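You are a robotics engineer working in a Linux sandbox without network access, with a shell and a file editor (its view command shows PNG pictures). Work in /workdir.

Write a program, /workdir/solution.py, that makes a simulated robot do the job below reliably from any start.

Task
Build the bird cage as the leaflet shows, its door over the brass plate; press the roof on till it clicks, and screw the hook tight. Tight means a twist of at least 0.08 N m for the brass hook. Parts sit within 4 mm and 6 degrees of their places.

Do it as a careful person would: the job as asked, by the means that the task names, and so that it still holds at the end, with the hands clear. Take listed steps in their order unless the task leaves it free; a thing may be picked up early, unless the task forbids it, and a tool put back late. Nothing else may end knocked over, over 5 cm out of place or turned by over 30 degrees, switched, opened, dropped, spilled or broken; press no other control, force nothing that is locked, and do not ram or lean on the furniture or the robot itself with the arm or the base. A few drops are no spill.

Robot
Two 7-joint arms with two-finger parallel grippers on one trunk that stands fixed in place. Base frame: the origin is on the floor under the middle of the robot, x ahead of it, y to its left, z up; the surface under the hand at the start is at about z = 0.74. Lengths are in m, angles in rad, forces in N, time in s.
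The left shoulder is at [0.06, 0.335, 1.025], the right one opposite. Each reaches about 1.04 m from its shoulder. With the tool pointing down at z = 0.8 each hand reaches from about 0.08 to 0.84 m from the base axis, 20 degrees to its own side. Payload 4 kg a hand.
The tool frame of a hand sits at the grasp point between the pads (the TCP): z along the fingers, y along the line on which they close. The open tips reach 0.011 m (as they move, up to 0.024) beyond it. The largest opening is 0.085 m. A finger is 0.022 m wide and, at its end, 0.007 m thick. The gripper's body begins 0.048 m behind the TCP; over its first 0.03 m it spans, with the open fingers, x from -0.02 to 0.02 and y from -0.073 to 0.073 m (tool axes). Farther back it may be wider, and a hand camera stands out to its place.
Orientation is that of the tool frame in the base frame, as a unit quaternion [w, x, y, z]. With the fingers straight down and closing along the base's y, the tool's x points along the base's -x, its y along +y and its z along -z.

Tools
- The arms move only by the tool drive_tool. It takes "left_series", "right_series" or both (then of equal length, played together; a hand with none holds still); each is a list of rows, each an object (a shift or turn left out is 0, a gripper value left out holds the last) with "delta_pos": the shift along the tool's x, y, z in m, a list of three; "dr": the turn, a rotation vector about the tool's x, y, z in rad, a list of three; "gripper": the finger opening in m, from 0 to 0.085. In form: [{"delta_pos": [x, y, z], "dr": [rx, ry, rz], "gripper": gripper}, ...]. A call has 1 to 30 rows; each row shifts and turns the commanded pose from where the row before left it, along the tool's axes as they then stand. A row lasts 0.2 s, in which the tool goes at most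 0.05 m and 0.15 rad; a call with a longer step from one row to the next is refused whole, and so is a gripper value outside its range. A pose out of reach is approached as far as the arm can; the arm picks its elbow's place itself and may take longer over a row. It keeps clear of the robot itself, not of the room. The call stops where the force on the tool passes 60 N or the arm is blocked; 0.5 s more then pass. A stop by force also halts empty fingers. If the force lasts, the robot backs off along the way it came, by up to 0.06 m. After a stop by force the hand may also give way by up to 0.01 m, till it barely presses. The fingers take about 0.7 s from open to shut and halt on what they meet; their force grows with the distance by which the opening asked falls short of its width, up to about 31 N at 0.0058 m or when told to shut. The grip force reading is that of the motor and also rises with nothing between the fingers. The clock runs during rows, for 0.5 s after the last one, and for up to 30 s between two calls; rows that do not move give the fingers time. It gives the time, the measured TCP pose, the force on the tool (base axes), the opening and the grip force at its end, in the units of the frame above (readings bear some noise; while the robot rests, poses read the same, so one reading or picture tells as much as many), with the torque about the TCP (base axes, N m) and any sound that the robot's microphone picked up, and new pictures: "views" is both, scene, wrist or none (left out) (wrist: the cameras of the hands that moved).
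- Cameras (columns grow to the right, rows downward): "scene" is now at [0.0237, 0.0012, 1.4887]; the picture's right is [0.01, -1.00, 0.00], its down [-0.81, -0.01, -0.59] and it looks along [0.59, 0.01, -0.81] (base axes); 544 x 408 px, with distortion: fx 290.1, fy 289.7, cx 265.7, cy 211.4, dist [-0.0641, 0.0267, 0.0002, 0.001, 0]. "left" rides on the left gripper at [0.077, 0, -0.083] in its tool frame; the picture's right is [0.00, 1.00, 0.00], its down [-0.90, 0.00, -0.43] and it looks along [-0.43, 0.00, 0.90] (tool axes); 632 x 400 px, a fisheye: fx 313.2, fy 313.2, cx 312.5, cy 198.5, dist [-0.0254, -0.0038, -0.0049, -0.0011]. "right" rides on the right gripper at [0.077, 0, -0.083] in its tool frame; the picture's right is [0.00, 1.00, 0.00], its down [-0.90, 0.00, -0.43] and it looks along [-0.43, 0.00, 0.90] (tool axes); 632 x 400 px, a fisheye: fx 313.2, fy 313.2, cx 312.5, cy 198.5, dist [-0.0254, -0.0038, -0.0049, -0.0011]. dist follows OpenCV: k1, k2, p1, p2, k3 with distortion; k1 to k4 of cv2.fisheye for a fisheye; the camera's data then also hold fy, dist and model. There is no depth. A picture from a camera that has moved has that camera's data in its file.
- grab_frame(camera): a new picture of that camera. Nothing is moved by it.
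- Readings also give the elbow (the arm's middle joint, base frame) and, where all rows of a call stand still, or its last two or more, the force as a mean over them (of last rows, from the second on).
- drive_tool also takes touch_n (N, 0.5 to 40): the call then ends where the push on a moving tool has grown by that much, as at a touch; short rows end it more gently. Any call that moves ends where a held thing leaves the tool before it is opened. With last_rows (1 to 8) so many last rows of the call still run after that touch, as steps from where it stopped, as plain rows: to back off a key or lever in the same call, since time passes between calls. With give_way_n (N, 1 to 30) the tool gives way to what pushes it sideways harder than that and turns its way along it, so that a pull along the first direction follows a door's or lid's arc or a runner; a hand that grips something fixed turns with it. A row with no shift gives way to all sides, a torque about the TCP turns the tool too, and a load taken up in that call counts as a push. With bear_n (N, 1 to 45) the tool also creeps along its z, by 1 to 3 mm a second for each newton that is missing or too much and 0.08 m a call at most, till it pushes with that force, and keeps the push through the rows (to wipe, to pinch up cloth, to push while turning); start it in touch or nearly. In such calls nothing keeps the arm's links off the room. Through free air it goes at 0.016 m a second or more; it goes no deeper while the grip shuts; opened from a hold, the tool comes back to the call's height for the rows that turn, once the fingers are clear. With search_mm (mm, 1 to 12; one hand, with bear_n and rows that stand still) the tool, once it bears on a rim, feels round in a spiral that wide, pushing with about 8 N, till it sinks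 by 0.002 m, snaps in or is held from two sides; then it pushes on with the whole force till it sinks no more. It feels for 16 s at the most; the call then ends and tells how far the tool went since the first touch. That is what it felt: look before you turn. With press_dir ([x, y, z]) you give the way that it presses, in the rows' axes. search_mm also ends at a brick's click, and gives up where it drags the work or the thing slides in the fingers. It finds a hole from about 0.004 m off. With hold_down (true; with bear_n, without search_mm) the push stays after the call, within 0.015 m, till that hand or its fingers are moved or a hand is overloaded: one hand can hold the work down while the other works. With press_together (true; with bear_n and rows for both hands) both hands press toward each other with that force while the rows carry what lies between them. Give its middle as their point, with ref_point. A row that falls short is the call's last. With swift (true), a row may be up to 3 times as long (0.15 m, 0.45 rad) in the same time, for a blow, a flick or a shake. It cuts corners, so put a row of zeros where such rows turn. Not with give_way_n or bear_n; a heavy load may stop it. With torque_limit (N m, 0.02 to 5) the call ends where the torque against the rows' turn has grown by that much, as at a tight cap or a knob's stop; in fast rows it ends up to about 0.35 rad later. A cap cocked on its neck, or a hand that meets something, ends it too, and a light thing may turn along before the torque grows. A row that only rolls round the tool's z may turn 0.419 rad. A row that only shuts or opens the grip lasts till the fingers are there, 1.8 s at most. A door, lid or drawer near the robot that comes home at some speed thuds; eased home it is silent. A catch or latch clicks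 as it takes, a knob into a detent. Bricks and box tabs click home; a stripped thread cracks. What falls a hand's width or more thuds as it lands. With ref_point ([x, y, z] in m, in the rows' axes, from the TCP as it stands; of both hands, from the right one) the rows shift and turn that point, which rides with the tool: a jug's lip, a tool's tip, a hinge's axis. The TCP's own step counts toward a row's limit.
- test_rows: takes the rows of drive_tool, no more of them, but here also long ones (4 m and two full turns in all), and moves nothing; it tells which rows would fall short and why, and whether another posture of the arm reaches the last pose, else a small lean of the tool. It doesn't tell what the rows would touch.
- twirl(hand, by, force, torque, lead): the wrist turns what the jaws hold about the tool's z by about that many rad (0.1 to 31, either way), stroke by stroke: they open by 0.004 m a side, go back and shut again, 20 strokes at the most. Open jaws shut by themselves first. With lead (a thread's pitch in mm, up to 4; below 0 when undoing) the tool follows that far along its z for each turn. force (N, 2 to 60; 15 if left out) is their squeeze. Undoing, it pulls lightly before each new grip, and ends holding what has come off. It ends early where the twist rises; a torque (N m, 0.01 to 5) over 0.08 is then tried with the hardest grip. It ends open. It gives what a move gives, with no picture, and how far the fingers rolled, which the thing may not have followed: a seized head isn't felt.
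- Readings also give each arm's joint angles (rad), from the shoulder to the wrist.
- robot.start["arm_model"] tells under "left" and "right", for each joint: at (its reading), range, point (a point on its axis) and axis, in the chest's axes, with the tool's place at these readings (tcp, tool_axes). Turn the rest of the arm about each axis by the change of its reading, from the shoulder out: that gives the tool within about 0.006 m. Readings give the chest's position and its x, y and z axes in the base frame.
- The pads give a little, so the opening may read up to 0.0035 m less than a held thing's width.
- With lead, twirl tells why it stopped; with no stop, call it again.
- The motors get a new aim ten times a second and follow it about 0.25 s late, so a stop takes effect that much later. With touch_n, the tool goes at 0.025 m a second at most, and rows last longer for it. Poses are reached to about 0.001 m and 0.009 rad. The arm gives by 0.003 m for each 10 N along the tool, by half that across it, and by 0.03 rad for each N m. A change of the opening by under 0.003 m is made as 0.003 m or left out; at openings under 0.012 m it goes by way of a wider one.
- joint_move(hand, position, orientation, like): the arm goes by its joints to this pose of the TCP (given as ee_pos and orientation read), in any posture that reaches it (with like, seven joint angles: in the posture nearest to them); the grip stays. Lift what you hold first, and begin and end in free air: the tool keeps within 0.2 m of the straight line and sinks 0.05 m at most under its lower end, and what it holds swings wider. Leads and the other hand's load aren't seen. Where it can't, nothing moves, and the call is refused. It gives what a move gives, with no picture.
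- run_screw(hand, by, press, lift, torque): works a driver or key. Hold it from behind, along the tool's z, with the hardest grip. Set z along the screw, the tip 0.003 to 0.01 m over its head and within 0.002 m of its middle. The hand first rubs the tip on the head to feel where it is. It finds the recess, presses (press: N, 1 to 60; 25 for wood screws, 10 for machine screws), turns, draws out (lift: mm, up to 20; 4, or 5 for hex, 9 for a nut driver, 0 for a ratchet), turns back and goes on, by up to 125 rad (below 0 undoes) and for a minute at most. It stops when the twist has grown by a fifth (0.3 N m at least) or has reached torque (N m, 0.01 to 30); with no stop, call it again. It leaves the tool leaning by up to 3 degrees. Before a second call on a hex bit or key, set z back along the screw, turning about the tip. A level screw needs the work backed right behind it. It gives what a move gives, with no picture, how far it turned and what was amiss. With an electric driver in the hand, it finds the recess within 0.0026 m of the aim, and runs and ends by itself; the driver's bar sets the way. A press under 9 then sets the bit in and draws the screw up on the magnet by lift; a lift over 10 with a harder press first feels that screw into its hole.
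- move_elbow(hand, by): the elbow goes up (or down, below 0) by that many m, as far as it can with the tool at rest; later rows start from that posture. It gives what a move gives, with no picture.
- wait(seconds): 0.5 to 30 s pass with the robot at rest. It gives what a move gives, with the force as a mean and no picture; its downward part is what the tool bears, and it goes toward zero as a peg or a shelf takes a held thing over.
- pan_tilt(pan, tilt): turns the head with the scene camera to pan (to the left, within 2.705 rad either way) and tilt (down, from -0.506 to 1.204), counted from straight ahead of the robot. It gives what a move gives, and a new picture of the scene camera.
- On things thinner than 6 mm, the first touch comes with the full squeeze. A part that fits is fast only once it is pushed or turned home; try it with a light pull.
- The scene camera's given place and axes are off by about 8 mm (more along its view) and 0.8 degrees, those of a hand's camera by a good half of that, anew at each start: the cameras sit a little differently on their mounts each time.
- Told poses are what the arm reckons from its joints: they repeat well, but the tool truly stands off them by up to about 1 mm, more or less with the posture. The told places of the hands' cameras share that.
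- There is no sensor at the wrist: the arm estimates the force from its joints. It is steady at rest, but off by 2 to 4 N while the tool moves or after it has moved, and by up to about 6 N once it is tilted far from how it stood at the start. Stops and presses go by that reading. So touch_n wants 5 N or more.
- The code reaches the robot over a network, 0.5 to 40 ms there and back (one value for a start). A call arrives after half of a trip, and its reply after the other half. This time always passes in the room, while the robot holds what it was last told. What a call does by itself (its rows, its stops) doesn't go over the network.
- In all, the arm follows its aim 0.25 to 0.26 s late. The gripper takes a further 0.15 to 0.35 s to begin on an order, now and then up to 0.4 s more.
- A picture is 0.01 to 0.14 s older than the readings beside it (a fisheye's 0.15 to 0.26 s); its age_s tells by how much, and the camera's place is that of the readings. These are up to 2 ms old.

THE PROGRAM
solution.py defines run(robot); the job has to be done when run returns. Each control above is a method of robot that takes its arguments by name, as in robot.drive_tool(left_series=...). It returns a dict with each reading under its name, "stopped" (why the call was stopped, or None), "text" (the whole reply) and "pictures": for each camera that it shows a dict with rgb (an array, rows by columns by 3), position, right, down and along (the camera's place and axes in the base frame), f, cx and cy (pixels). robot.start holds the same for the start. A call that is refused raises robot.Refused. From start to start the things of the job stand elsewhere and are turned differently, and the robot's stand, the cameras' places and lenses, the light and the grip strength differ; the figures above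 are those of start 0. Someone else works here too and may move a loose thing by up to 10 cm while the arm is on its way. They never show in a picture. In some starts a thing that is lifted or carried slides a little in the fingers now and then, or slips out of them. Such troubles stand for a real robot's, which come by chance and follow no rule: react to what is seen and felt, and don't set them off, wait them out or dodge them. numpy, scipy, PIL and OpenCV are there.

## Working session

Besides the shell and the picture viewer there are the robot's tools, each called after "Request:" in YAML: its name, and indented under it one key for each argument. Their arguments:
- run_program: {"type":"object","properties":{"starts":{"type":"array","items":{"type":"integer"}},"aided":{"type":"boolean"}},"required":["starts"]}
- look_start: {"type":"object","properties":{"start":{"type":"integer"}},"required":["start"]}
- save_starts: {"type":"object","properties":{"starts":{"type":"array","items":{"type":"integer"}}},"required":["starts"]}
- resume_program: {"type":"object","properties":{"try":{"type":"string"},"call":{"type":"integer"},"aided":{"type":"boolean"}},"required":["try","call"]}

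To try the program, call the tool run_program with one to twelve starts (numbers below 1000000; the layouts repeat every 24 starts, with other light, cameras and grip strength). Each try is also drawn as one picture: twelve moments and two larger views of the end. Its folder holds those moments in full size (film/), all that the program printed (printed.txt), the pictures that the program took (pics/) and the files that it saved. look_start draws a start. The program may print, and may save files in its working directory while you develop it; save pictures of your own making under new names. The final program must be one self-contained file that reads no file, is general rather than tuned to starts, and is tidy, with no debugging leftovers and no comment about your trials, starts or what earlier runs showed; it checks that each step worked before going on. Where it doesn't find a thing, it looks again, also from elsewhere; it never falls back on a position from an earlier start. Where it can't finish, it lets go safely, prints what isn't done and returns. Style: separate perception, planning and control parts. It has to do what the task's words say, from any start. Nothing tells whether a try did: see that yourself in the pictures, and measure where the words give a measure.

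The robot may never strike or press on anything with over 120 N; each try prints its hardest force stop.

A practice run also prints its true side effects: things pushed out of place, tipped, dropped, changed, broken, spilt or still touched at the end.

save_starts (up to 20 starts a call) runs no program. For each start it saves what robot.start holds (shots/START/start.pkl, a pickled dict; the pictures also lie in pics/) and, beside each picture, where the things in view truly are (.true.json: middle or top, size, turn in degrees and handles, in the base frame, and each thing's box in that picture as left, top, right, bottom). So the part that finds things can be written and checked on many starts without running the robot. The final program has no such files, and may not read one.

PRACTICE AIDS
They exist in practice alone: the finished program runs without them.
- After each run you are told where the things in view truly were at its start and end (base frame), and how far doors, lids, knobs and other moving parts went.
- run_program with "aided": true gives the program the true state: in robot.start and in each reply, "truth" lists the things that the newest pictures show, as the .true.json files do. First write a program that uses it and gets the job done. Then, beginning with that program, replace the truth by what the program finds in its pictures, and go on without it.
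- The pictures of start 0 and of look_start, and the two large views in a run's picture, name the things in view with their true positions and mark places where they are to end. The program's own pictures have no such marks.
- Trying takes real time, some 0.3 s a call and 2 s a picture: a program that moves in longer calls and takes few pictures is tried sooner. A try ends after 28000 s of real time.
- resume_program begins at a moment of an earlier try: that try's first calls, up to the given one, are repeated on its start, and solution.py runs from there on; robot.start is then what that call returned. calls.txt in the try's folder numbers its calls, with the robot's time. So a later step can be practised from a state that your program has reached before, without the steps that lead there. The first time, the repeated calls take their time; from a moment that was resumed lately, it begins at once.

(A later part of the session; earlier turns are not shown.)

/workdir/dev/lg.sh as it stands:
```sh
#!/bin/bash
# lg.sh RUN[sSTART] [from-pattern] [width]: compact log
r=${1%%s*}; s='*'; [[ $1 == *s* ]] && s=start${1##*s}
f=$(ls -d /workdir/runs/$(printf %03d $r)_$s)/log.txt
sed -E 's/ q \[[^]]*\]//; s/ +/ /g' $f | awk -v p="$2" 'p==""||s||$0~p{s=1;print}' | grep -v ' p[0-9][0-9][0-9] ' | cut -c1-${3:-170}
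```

```bash
cd /workdir; dev/lg.sh 33s10 '== run first side' 170 | head -24; dev/lg.sh 33s11 '== run second side' 170 | grep -v FIND | head -34;  dev/lg.sh 33s11 '== run first seed' 170 | head -26
```

```text
== run first side grille left cost 6.2
 #85 r drive 5 [0.4734, -0.1933, 0.9466] F [0.1, -0.7, -3.5] [0.38, -0.01, 0.43] w 0.0851 ey -0.44 t 235.7
 #86 r drive 3 [0.4729, -0.1942, 1.03] F [-0.4, 0.3, -4.3] [0.48, -0.08, 0.16] w 0.0851 ey -0.40 t 236.8
 #87 r joint 0 [0.33, -0.3799, 1.1403] F [0.2, 0.7, -1.2] [-0.06, -0.03, -0.08] w 0.0851 ey -0.33 t 245.6
 #88 l drive 5 [0.5465, -0.0391, 1.0289] F [-1.0, 0.1, 0.3] [0.19, -0.09, 0.05] w 0.0109 ey 0.15 t 247.9
 #89 l joint 0 [0.717, 0.2473, 1.03] F [0.3, 1.2, -0.6] [0.04, 0.11, 0.04] w 0.0109 ey 0.40 t 260.0
 #90 l drive 1 [0.717, 0.2473, 1.03] F [0.3, 1.3, -0.7] [0.03, 0.1, 0.04] w 0.0301 ey 0.40 t 261.1
 FIT grille rack:0.81 | grille rack [-1.3 1.5 0. 0. 0. 0. ] n 426
 FIT front grille:0.84 | front grille [-0.2 -0.2 0. -0.1 0. 0.2] n 89
 FIT first side grille:0.89 | first side grille [-0.5 0.1 0. -0.2 0. -0.1] n 72
 FIT second side grille:0.82 | second side grille [0.3 0.3 0. 0.2 0. 0. ] n 65
 FIT back grille:0.66 | back grille [-0.1 0. 0. 0.1 0. -0.1] n 241
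 FIT grille rack:0.84 | grille rack [ 0.1 0. 0. 0. 0. -0. ] n 32
 #93 l drive 3 [0.7157, 0.2685, 0.9508] F [0.2, 1.6, 0.9] [0.17, 0.08, 0.03] w 0.0301 ey 0.41 t 264.7
 FIT grille rack:0.75 | grille rack [-0.5 -0. 0. 0. 0. -0. ] n 551
 FIT front grille:0.83 | front grille [ 0.2 -0.1 0. -0.1 0. -0.1] n 142
 FIT first side grille:0.84 | first side grille [2. 0.1 0. 0.2 0. 0. ] n 40
 FIT second side grille:0.88 | second side grille [-0.1 0.1 0. -0.1 0. -0.1] n 144
 FIT back grille:0.77 | back grille [0.1 0.2 0. 0.2 0. 0. ] n 240
 FIT grille rack:0.74 | grille rack [ 0.3 -1.6 0. 0. 0. 0.2] n 42
 #96 l drive 1 [0.7157, 0.2672, 0.9413] F [-1.2, 2.3, 0.2] [-0.09, -0.15, 0.04] w 0.0301 ey 0.41 t 268.2
 #97 l drive 9 {'touch_n': 9} [0.7182, 0.2472, 0.9058] F [-0.2, 1.5, -0.3] [-0.16, 0.02, 0.01] w 0.0301 ey 0.40 t 270.6
 #98 l drive 1 [0.7183, 0.2476, 0.9069] F [0.1, 0.9, -0.4] [-0.03, 0.06, -0.03] w 0.0061 ey 0.41 t 271.9
== lift first side grille 
== run second side grille left cost 2.3
 #160 l joint 0 [0.7686, 0.2252, 1.0304] F [0.9, 2.2, 0.9] [-0.27, 0.34, 0.03] w 0.014 ey 0.20 t 356.9
 #161 l drive 1 [0.7687, 0.2251, 1.0294] F [1.3, 2.6, 1.7] [-0.38, 0.42, 0.09] w 0.03 ey 0.20 t 358.7
 FIT grille rack:0.80 | grille rack [-0.1 1.4 0. 0. 0. 0.1] n 344
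 FIT front grille:0.73 | front grille [ 0. -0.1 0. -0.1 0. -0.1] n 196
 FIT second side grille:0.82 | second side grille [ 0.1 -0. 0. -0.2 0. -0. ] n 45
 FIT back grille:0.78 | back grille [-0.1 0.1 0. 0. 0. 0. ] n 100
 FIT grille rack:0.70 | grille rack [0.1 0.5 0. 0. 0. 0.3] n 45
 #164 l drive 3 [0.7525, 0.2085, 0.949] F [1.4, 1.1, 2.0] [-0.29, 0.55, 0.18] w 0.03 ey 0.18 t 362.2
 FIT grille rack:0.85 | grille rack [ 0.3 -0.8 0. 0. 0. -0.1] n 444
 FIT front grille:0.82 | front grille [-0.1 -0.2 0. -0.1 0. -0.1] n 261
 FIT second side grille:0.84 | second side grille [-0.4 0.1 0. 0.1 0. -0.1] n 40
 FIT back grille:0.82 | back grille [-0.5 0.1 0. -0.1 0. 0. ] n 180
 FIT grille rack:0.80 | grille rack [-0.1 0.2 0. 0. 0. 0. ] n 35
 #167 l drive 1 [0.7523, 0.2089, 0.9387] F [1.6, 1.5, 1.5] [-0.26, 0.49, 0.22] w 0.03 ey 0.18 t 365.4
 #168 l drive 8 {'touch_n': 9} [0.769, 0.2249, 0.9056] F [2.0, -1.6, 2.5] [0.0, 0.52, 0.48] w 0.03 ey 0.18 t 367.6
 #169 l drive 1 [0.769, 0.2248, 0.9057] F [1.9, -1.5, 2.5] [-0.01, 0.5, 0.47] w 0.0059 ey 0.18 t 368.9
== lift second side grille 
 #170 l drive 12 [0.7686, 0.225, 0.9743] F [0.6, 0.1, -1.0] [0.12, 0.21, 0.19] w 0.0 ey 0.19 t 370.9
 >> stopped in row 7 (left hand): the held thing left the tool; the commanded pose is now the measured one
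TROUBLE the second side grille slipped out of the fingers #170
== look_around
 #171 l drive 2 [0.7684, 0.2248, 1.0299] F [1.0, -0.1, -0.2] [0.04, 0.25, 0.17] w 0.0 ey 0.20 t 371.8
 #172 l joint 0 [0.3302, 0.3802, 1.1403] F [-0.6, 1.6, -0.2] [-0.11, 0.08, 0.16] w 0.0 ey 0.33 t 376.4
 #173 l drive 1 [0.3304, 0.3802, 1.1402] F [-0.4, 1.7, -0.1] [-0.09, 0.1, 0.19] w 0.085 ey 0.33 t 378.0
 #174 l joint 0 [0.4608, 0.2792, 1.0477] F [-0.7, -0.4, -0.1] [0.07, 0.04, 0.12] w 0.085 ey 0.34 t 381.5
 #177 l joint 0 [0.598, 0.2499, 1.0773] F [-0.2, -1.1, 0.4] [-0.03, 0.12, 0.11] w 0.085 ey 0.32 t 384.2
 #180 l joint 0 [0.3299, 0.3799, 1.14] F [-0.1, -1.1, -1.3] [0.34, 0.03, 0.14] w 0.085 ey 0.33 t 389.0
 #181 r drive 1 [0.33, -0.38, 1.1401] F [-0.8, 1.8, 0.8] [-0.4, -0.07, -0.07] w 0.085 ey -0.33 t 389.7
 #182 r joint 0 [0.4614, -0.28, 1.048] F [-2.4, 1.7, 0.5] [-0.25, 0.05, -0.13] w 0.085 ey -0.34 t 393.2
 #185 r joint 0 [0.5983, -0.2494, 1.0778] F [-1.5, 2.1, -0.6] [-0.4, 0.03, -0.17] w 0.085 ey -0.32 t 395.8
 #188 r joint 0 [0.3305, -0.3802, 1.14] F [-0.7, 1.8, 1.5] [-0.31, 0.06, -0.07] w 0.085 ey -0.33 t 400.5
== run second side grille left cost 2.4
 #189 l joint 0 [0.7745, 0.2329, 1.03] F [0.4, 0.6, 1.0] [-0.22, 0.34, 0.19] w 0.085 ey 0.20 t 435.1
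== run first seed cup right cost 9.0
 #337 l joint 0 [0.3301, 0.3799, 1.1404] F [-0.7, -0.1, -1.3] [0.27, 0.11, 0.17] w 0.014 ey 0.33 t 690.7
 #338 r joint 0 [0.5661, -0.1753, 1.03] F [0.2, 2.9, 2.0] [-0.59, 0.11, 0.04] w 0.085 ey -0.35 t 696.5
 #339 r drive 1 [0.5662, -0.1756, 1.0304] F [0.1, 2.6, 2.1] [-0.55, 0.07, 0.05] w 0.0601 ey -0.35 t 697.8
 FIT first seed cup:0.81 | first seed cup [-0.9 -1.2 0. 0. 0. 0. ] n 42
 #342 r drive 6 [0.571, -0.1992, 0.8208] F [0.1, 1.5, 2.3] [-0.38, 0.07, -0.11] w 0.0605 ey -0.37 t 700.7
 FIT first seed cup:0.94 | first seed cup [ 0.6 0.4 0. 0. 0. -0. ] n 97
 #345 r drive 1 [0.5706, -0.1992, 0.8112] F [0.6, 1.7, 2.8] [-0.49, 0.09, 0.03] w 0.0601 ey -0.37 t 702.6
 #346 r drive 8 {'touch_n': 9} [0.5658, -0.1766, 0.7783] F [0.8, 2.1, 1.5] [-0.34, 0.09, 0.03] w 0.0601 ey -0.36 t 704.8
 #347 r drive 1 [0.5662, -0.1767, 0.7782] F [0.6, 2.2, 1.5] [-0.34, 0.13, 0.02] w 0.0359 ey -0.36 t 706.8
== lift first seed cup 
 #348 r drive 12 [0.5657, -0.1772, 0.9075] F [0.4, 0.7, 2.8] [-0.26, 0.09, 0.12] w 0.0226 ey -0.35 t 709.0
 >> stopped in row 9 (right hand): the held thing left the tool; the commanded pose is now the measured one
TROUBLE the first seed cup slipped out of the fingers #348
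== look_around
 #349 r drive 4 [0.5652, -0.1778, 1.0308] F [-0.2, 2.6, 2.1] [-0.54, -0.02, -0.06] w 0.0 ey -0.35 t 710.5
 #350 r joint 0 [0.3299, -0.3803, 1.1401] F [-0.5, 0.9, 2.0] [-0.26, 0.13, 0.05] w 0.0 ey -0.33 t 716.2
 #351 l drive 1 [0.3303, 0.3799, 1.1404] F [-1.0, -0.7, -1.3] [0.13, 0.0, 0.22] w 0.085 ey 0.33 t 717.7
 #352 l joint 0 [0.4607, 0.2796, 1.0471] F [-1.5, -0.7, -1.6] [0.08, -0.04, 0.26] w 0.085 ey 0.34 t 721.2
 #355 l joint 0 [0.5985, 0.2496, 1.077] F [-2.3, 0.6, -0.2] [-0.11, -0.04, 0.22] w 0.085 ey 0.32 t 723.9
 #358 l joint 0 [0.3301, 0.3799, 1.1406] F [0.6, -0.6, -2.9] [0.29, 0.16, 0.02] w 0.085 ey 0.33 t 728.7
 #359 r drive 1 [0.3301, -0.3802, 1.1401] F [-1.0, 1.2, 2.0] [-0.32, 0.06, 0.1] w 0.085 ey -0.33 t 730.2
 #360 r joint 0 [0.4609, -0.2796, 1.0478] F [-1.3, 2.2, 1.4] [-0.34, 0.02, -0.09] w 0.085 ey -0.34 t 733.7
 #363 r joint 0 [0.5984, -0.2498, 1.078] F [-1.9, 1.8, 0.9] [-0.35, 0.17, -0.04] w 0.085 ey -0.32 t 736.5
 #366 r joint 0 [0.3294, -0.3804, 1.1404] F [-1.0, 2.2, 1.3] [-0.42, -0.04, -0.03] w 0.085 ey -0.33 t 741.2
 FIND cage frame 5 (0.6151 -0.0188 0.7400 y0.01 t0.00) 20.7s
```

```bash
cd /workdir && wc -l src/*.py && ls dev runs
```

```text
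   93 src/00_head.py
  267 src/10_models.py
  318 src/20_vision.py
   92 src/25_search.py
  170 src/30_scene.py
   99 src/40_reach.py
  261 src/50_plans.py
  165 src/60_arm.py
  147 src/70_crew.py
  211 src/75_handling.py
  145 src/80_job.py
 1968 total
dev:
_st.py
aid.py
ba.py
build.py
c1.py
c2.py
cal0.pkl
cams0.pkl
debug.py
e1.py
e10.py
e11.py
e12.py
e13.py
e2.py
e3.py
e4.py
e5.py
e6.py
e7.py
e8.py
e9.py
ed.py
f1.py
f10.py
f11.py
f12.py
f13.py
f2.py
f3.py
f4.py
f5.py
f6.py
f7.py
f8.py
f9.py
g1.py
kin.py
lg.sh
lib.py
meas.py
mkres.py
ov.py
p1.py
p2.py
rd.py
res.py
s1.py
s2.py
s3.py
s4.py
s5.py
sol_28.py
src_ctx4
sum.sh
sup.py
t1.py
t2.py
truth.py
view.py
x2.py
xlib.py

runs:
002_start1
003_start0
004_start0
005_start0
006_start0
007_start0
008_start0
009_start0
010_start0
011_start0
012_start0
013_start0
014_start0
015_start0
016_start0
017_start0
018_start0
019_start0
020_start0
021_start0
022_start0
022_start1
022_start10
022_start11
022_start2
022_start3
022_start4
022_start5
022_start6
022_start7
022_start8
022_start9
023_start0
023_start1
023_start10
023_start11
023_start2
023_start3
023_start4
023_start5
023_start6
023_start7
023_start8
023_start9
024_start0
025_start0
026_start0
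027_start0
028_start0
028_start1
029_start0
030_start2
030_start3
030_start4
030_start5
030_start6
030_start7
030_start8
030_start9
031_start0
032_start0
033_start10
033_start11
033_start2
033_start3
033_start4
033_start6
033_start7
033_start9
```

```bash
cd /workdir && cat src/00_head.py src/10_models.py
```

```text
"""Builds the bird cage in the leaflet's order with two arms.

The file has four parts:
  models      the measured shapes of the kit's parts, the hand and the room
  perception  finds parts in the pictures and fits their poses to the edges seen
  planning    arm postures, grips and the place to which the grille rack is drawn
  control     arm moves, and the assembly steps with their checks

Poses are 4 x 4 matrices in the base frame, in metres. Shapes are written in millimetres.
"""
import contextlib
import itertools
import math
import re
from collections import namedtuple
from functools import cached_property, lru_cache

import cv2
import numpy as np
from numpy.linalg import inv as inverse
from scipy.ndimage import gaussian_filter1d
from scipy.spatial.transform import Rotation

MM = 0.001
DEG = math.pi / 180
TABLE_Z = 0.74
UP = np.array([0.0, 0.0, 1.0])


def shift(x=0.0, y=0.0, z=0.0):
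    pose = np.eye(4)
    pose[:3, 3] = x, y, z
    return pose


def turn(axis, degrees):
    i, j = {"x": (1, 2), "y": (2, 0), "z": (0, 1)}[axis]
    pose = np.eye(4)
    pose[i, i] = pose[j, j] = math.cos(degrees * DEG)
    pose[j, i] = math.sin(degrees * DEG)
    pose[i, j] = -pose[j, i]
    return pose


def twist(six):
    """The pose of a shift and a rotation vector."""
    pose = shift(*six[:3])
    pose[:3, :3] = Rotation.from_rotvec(six[3:]).as_matrix()
    return pose


def untwist(pose):
    return np.r_[pose[:3, 3], Rotation.from_matrix(pose[:3, :3]).as_rotvec()]


def apply(pose, points):
    return np.asarray(points) @ pose[:3, :3].T + pose[:3, 3]


def unit(vectors):
    return vectors / (np.linalg.norm(vectors, axis=-1, keepdims=True) + 1e-12)


def raised(pose, height):
    return shift(z=height) @ pose


def yaw_of(pose):
    return math.atan2(pose[1, 0], pose[0, 0]) / DEG


def tilt_of(pose):
    return math.acos(min(1.0, pose[2, 2])) / DEG


def upright(x, y, z, yaw):
    return shift(x, y, z) @ turn("z", yaw)


def levelled(pose):
    return upright(*pose[:3, 3], yaw_of(pose))


def gap(a, b):
    """Distance (m) and angle (degrees) between two poses."""
    six = untwist(inverse(a) @ b)
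    return np.linalg.norm(six[:3]), np.linalg.norm(six[3:]) / DEG


def blend(a, b, share):
    return a @ twist(untwist(inverse(a) @ b) * share)


# ======================================================================================
# Models
# ======================================================================================

# Colour of each material against the table's grey: log brightness, log(R/B), log(G/R),
# then the spread of each.
MATERIALS = {
    "table": (0.0, 0.02, 0.0, 0.6, 0.14, 0.08),
    "wood": (-0.25, 0.73, -0.38, 0.7, 0.26, 0.12),
    "bamboo": (0.2, 0.62, -0.22, 0.6, 0.20, 0.08),
    "pine": (0.0, 0.44, -0.19, 0.6, 0.16, 0.08),
    "brass": (0.25, 1.05, -0.26, 0.6, 0.32, 0.10),
    "green": (-0.25, -0.19, 0.36, 0.7, 0.16, 0.16),
    "china": (0.8, 0.05, -0.03, 0.22, 0.16, 0.09),
    "blue": (0.0, -0.4, 0.08, 0.7, 0.4, 0.15),
    "rubber": (-0.6, 0.05, -0.02, 0.6, 0.2, 0.12),
    "steel": (0.25, 0.0, 0.0, 0.6, 0.2, 0.12),
    "hollow": (-0.4, 0.1, -0.03, 0.9, 0.5, 0.25),
    "unknown": (0.0, 0.0, 0.0, 3.0, 3.0, 3.0),
    "hand": (0.0, 0.0, 0.0, 3.0, 3.0, 3.0),
}
MATERIAL = {name: index for index, name in enumerate(MATERIALS)}
COLOURS = np.array(list(MATERIALS.values()), np.float32)

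Solid = namedtuple("Solid", "pose half round material traced bore", defaults=[0.0])


def box(material, x, y, z, traced=True):
    spans = np.array([x, y, z], float) * MM
    return Solid(shift(*spans.mean(1)), abs(spans[:, 1] - spans[:, 0]) / 2, False, material, traced)


def rod(material, start, end, diameter, traced=True):
    start, end = np.array(start, float) * MM, np.array(end, float) * MM
    pose = shift(*(start + end) / 2)
    pose[:3, :3] = Rotation.align_vectors([end - start], [UP])[0].as_matrix()
    half = np.array([diameter * MM, diameter * MM, np.linalg.norm(end - start)]) / 2
    return Solid(pose, half, True, material, traced)


def disc(material, diameter, z, at=(0, 0), traced=True):
    return rod(material, (*at, z[0]), (*at, z[1]), diameter, traced)


def tube(material, diameter, bore, z, traced=True):
    return disc(material, diameter, z, traced=traced)._replace(bore=bore * MM / 2)


def wire(material, points, diameter):
    return [rod(material, a, b, diameter) for a, b in zip(points, points[1:])]


def copies(solids, yaws):
    return [s._replace(pose=turn("z", yaw) @ s.pose) for yaw in yaws for s in solids]


def both(span):
    return [span, (-span[1], -span[0])]


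class Shape:
    """A rigid thing made of boxes and cylinders, with points along its edges."""

    def __init__(self, solids, spacing=4.0):
        self.solids, self.spacing = solids, spacing
        self.axes = np.array([s.pose[:3, :3] for s in solids])
        self.centres = np.array([s.pose[:3, 3] for s in solids])
        self.halves = np.array([s.half for s in solids])
        self.round = np.array([s.round for s in solids])
        self.bores = np.array([s.bore for s in solids])
        self.materials = np.array([MATERIAL[s.material] for s in solids])
        extent = np.einsum("mij,mj->mi", abs(self.axes), self.halves)
        self.low, self.high = (self.centres - extent).min(0), (self.centres + extent).max(0)

    @cached_property
    def creases(self):
        return [edge for solid in self.solids if solid.traced for edge in self._creases(solid)]

    @cached_property
    def cloud(self):
        """Points all over the shape, for judging clearances."""
        points = [edge[0] for solid in self.solids for edge in self._creases(solid)]
        points += [s.pose[:3, 3] + np.outer(self._along(s.half[2]), s.pose[:3, 2]) for s in self.solids if s.round]
        points = np.vstack(points)
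        return points[np.unique(np.floor(points / (6 * MM)), axis=0, return_index=True)[1]]

    def _along(self, half):
        count = int(2 * half / (self.spacing * MM))
        return ((np.arange(count) + 0.5) * 2 / max(count, 1) - 1) * max(half - MM, 0)

    def _creases(self, solid):
        axes = solid.pose[:3, :3]
        if solid.round:
            for radius, end in itertools.product((solid.half[0], solid.bore), (-1, 1)):
                if radius > 4 * MM:
                    count = int(2 * math.pi * radius / (self.spacing * MM)) + 4
                    angle = np.arange(count) * 2 * math.pi / count
                    out = np.c_[np.cos(angle), np.sin(angle), np.zeros(count)]
                    yield apply(solid.pose, out * radius + end * solid.half[2] * UP), np.cross(UP, out) @ axes.T
            return
        for i in range(3):
            steps = self._along(solid.half[i])
            for signs in itertools.product((-1, 1), repeat=2):
                points = np.tile((signs[:i] + (0,) + signs[i:]) * solid.half, (len(steps), 1))
                points[:, i] = steps
                yield apply(solid.pose, points), np.tile(axes[:, i], (len(steps), 1))

    def distance(self, points, limit=0.03):
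        """The distance to the nearest of the points, up to a limit; below 0 inside."""
        points = points[((points > self.low - limit) & (points < self.high + limit)).all(1)]
        local = abs((points - self.centres[:, None]) @ self.axes)
        local[self.round, :, 0] = np.hypot(local[self.round, :, 0], local[self.round, :, 1])
        local[self.round, :, 1] = -1
        excess = local - self.halves[:, None]
        distances = np.linalg.norm(np.maximum(excess, 0), axis=2) + np.minimum(excess.max(2), 0)
        return distances.min(initial=limit)

    def edges(self, eye):
        """Edge points and their directions, with the outlines of cylinders seen from eye."""
        edges = list(self.creases)
        for solid in self.solids:
            if solid.round and solid.traced:
                axis, centre, radius = solid.pose[:3, 2], solid.pose[:3, 3], solid.half[0]
                across = np.cross(axis, centre - eye)
                sine = radius / max(np.linalg.norm(across), radius)
                side = unit(across) * radius * math.sqrt(1 - sine ** 2)
                line = centre + np.cross(axis, unit(across)) * radius * sine + np.outer(self._along(solid.half[2]), axis)
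                edges += [(line + sign * side, np.tile(axis, (len(line), 1))) for sign in (-1, 1)]
        return np.vstack([e[0] for e in edges]), np.vstack([e[1] for e in edges])

    def cast(self, eye, rays):
        """Depth, solid index and face normal of each ray's first hit."""
        start = np.einsum("mji,mj->mi", self.axes, eye - self.centres)[:, None]
        way = rays @ self.axes + 1e-12
        half = self.halves[:, None]
        near = (-np.sign(way) * half - start) / way
        far = (np.sign(way) * half - start) / way
        curved = self.round
        a = (way[curved, :, :2] ** 2).sum(2)
        b = (way[curved, :, :2] * start[curved, :, :2]).sum(2)
        c = (start[curved, :, :2] ** 2).sum(2)
        outer, inner = (np.sqrt(np.maximum(b * b - a * (c - radii[curved, None] ** 2), 0))
                        for radii in (self.halves[:, 0], self.bores))
        in_bore = abs(a * np.maximum(near[curved, :, 2], (-b - outer) / a) + b) < inner
        near[curved, :, :2] = (np.where(in_bore, inner - b, -b - outer) / a)[..., None]
        far[curved, :, :2] = ((outer - b) / a)[..., None]
        entry = near.max(2)
        entry[(entry >= far.min(2)) | (entry <= 0)] = np.inf
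        first, each = entry.argmin(0), np.arange(len(rays))
        return entry[first, each], first, self.axes[first, :, near[first, each].argmax(1)]


GROOVE = 95.2 * MM      # from the cage's middle to the plane of a grille
SILL = 30 * MM          # the grilles stand this high in the frame
RECESS = 18 * MM        # and the floor pan this high
POST_TOP = 178.3 * MM
PIN_TOP = 188 * MM
PIN = 97.6              # mm from the middle to a pin or eyelet, along each axis
QUARTERS = (0, 90, 180, 270)

FRAME = Shape(
    [box("wood", (-107.2, 107.2), (-107.2, 107.2), (0, 10)),
     box("wood", (-80, 80), (-80, 80), (10, 18), traced=False),
     box("brass", (-106.8, -100.3), (-30, 30), (15, 28.5))]
    + copies([box("wood", (71.9, 106.2), (-106.2, 71.9), (10, 28)),
              box("wood", (91.4, 104.1), (91.4, 104.1), (28, 178.4)),
              box("wood", (86.4, 91.4), (98.9, 104.1), (28, 178.4)),
              box("wood", (98.9, 104.1), (86.4, 91.4), (28, 178.4)),
              box("wood", (86.4, 91.5), (86.4, 91.5), (28, 178.4)),
              disc("brass", 6.3, (178.4, 188), (PIN, PIN))], QUARTERS), spacing=6)

PLATE = np.linspace((-103.5, -27, 28.5), (-103.5, 27, 28.5), 13) * MM      # along the top of the brass plate

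PAN = Shape([box("green", (-67, 67), (-67, 67), (0, 3), traced=False)]
            + copies([box("green", (67.6, 70.3), (-63.3, 63.3), (2, 20.3), traced=False),
                      rod("green", (68.9, -63.3, 1.7), (68.9, 63.3, 1.7), 3)]
                     + wire("green", [(69, -63.3, 20.3), (69, 63.3, 20.3), (63.3, 69, 20.3)], 3), QUARTERS), spacing=5)

GRILLE_TOP = 148 * MM
BARS = np.arange(-6, 7) * 12.5


def grille(extras, opening=0):
    """x runs along a grille, y through it and z up from its foot."""
    rails = [box("bamboo", (-90, 90), (-3, 3), (136, 148)),
             box("bamboo", (-81, 81), (-3, 3), (78, 84.5)),
             box("bamboo", (-81, 81), (-3, 3), (0, 10))]
    stiles = [box("bamboo", x, (-3, 3), (0, 136)) for x in both((81, 90))]
    bars = [rod("bamboo", (x, 0, 85 if abs(x) < opening else 10), (x, 0, 136), 3, traced=False)
            for x in BARS]
    return Shape(rails + stiles + bars + extras, spacing=5)


RING = np.array([43.5, 24.5, 82])       # middle of a cup ring on the back grille
RING_ANGLES = np.linspace(0, 2 * math.pi, 17)

SIDE_GRILLE = grille([box("wood", (-11, 11), (3, 17), (64, 68))]
                     + [box("wood", x, (3, 17), (68, 82)) for x in both((7.5, 11))])
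BACK_GRILLE = grille([part for side in (-1, 1) for part in wire(
    "brass", [RING * (side, 1, 1) + (18 * math.cos(a), 18 * math.sin(a), 0) for a in RING_ANGLES], 3)])
FRONT_GRILLE = grille([box("wood", (-34, 34), (-12.8, -3), (12, 15))]
                      + [box("wood", x, (-12.8, 2.8), (15, 69)) for x in both((30.5, 34.2))]
                      + [box("wood", x, (-12.8, -9.8), (15, 69)) for x in both((25.3, 30.5))], opening=28)

SHELF = 18 * MM         # top of each holder's base plate
SLOTS = np.array([-83.5, -35, 20, 75]) * MM
RACK = Shape([box("pine", (-100, 100), (-100, 100), (0, 18))]
             + [box("pine", x, (slot / MM + y[0], slot / MM + y[1]), (18, 50), traced=False)
                for slot in SLOTS for x in both((75, 92)) for y in both((3.5, 7.5))], spacing=6)

PERCH = Shape([rod("wood", (-90, 0, 0), (90, 0, 0), 12)])
PERCH_HOLDER = Shape([box("pine", (-80, 80), (-22, 22), (0, 18))]
                     + [box("pine", x, y, (18, 34), traced=False) for x in both((55, 66)) for y in both((6.5, 10))])

CUP = Shape([tube("china", 30, 23.6, (0, 15.8)), disc("hollow", 23.6, (1, 3.3)), tube("hollow", 30.6, 23.7, (15.8, 16)),
             tube("china", 37, 30.6, (13, 31))], spacing=3)

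DOOR = Shape([box("wood", (-29, 29), (-2.5, 2.5), (62.5, 72)), box("wood", (-22.2, 22.2), (-2.5, 2.5), (0, 8)),
              box("brass", (-6.8, 6.8), (-19.2, -2.5), (59.5, 71))]
             + [box("wood", x, (-2.5, 2.5), (0, 62.5)) for x in both((22.2, 29))]
             + [rod("bamboo", (x, 0, 8), (x, 0, 62.5), 3, traced=False) for x in (-11, 0, 11)], spacing=3)
DOOR_HOLDER = Shape([box("pine", (-64.8, 64.8), (-29.8, 29.8), (0, 17.5))]
                    + [box("pine", (-53.2, 3.2), y, (17.5, 42)) for y in both((4, 7))])

COLLAR = Shape([disc("brass", 25.8, (0, 12))], spacing=2)
HOOK = Shape(COLLAR.solids
             + wire("brass", [(0, 0, 12), (0, 0, 26)]
                    + [(16.1 * math.cos(a * DEG), 0, 44.5 + 16.1 * math.sin(a * DEG)) for a in range(-60, 211, 30)], 4.5),
             spacing=3)

HUB_TOP, STUD_TOP = 52 * MM, 63 * MM    # over the roof's underside
THREAD, THREAD_PITCH = 5.5 * MM, 1 * MM
ROOF = Shape([disc("wood", 39.5, (31.5, 36.5)), disc("wood", 27.6, (36.5, 52)), disc("brass", 4.6, (52, 63))]
             + copies([box("wood", (89.2, 103.7), (-90, 90), (0, 10)),
                       disc("brass", 20.5, (0, 10.2), (PIN, PIN)),
                       disc("hollow", 8.3, (9, 10.25), (PIN, PIN))]
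                      + [rod("bamboo", (17, y / 5, 31), (92, y, 11), 3, traced=False) for y in np.arange(-6, 7) * 14.5],
                      QUARTERS))

TABLE = Shape([box("table", (430, 1120), (-600, 550), (700, 740), traced=False)])


def fingertip(opening):
    """How far the fingertips reach beyond the TCP at this opening."""
    return 0.0108 + math.sqrt(0.0575 ** 2 - (opening / 2 - 0.0057) ** 2) - 0.044


@lru_cache(maxsize=None)
def hand_shape(opening):
    """The gripper, its camera and the wrist, in the tool frame."""
    inner, tip = opening / 2 / MM, fingertip(opening) / MM
    hull = [box("hand", (-20, 20), (-42, 42), (-90, -48)), disc("hand", 78, (-310, -88)),
            box("hand", (-58, -36), (-15, 15), (-118, -78)), box("hand", (36, 100), (-15, 15), (-120, -78)),
            box("hand", (35, 78), (-47, 47), (-167, -133))]
    pads = []
    for side in (-1, 1):
        knuckle = (0, side * (54 + inner / 4), -59 - 0.6 * inner)
        pads += [box("rubber", (-11, 11), (side * inner, side * (inner + 1.5)), (tip - 37.5, tip))]
        hull += [box("steel", (-11, 11), (side * (inner + 1.5), side * (inner + 7)), (tip - 37.5, tip))]
        hull += [box("hand", (-10, 10), (side * (inner + 7), side * (inner + 13.5)), (tip - 37, tip - 4)),
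                 box("hand", (-14, 14), (side * (inner + 1), side * (inner + 29)), (tip - 51, tip - 37)),
                 rod("hand", (0, side * (inner + 24), tip - 43), knuckle, 16),
                 rod("hand", (0, side * 31, -80), np.add(knuckle, (0, side * 8, 0)), 20)]
        hull += [rod("hand", (x, side * (inner + 8), tip - 41), (x, side * 14, -72), 14) for x in (-13, 13)]
    return Shape(pads + [solid._replace(traced=False) for solid in hull], spacing=2)
```

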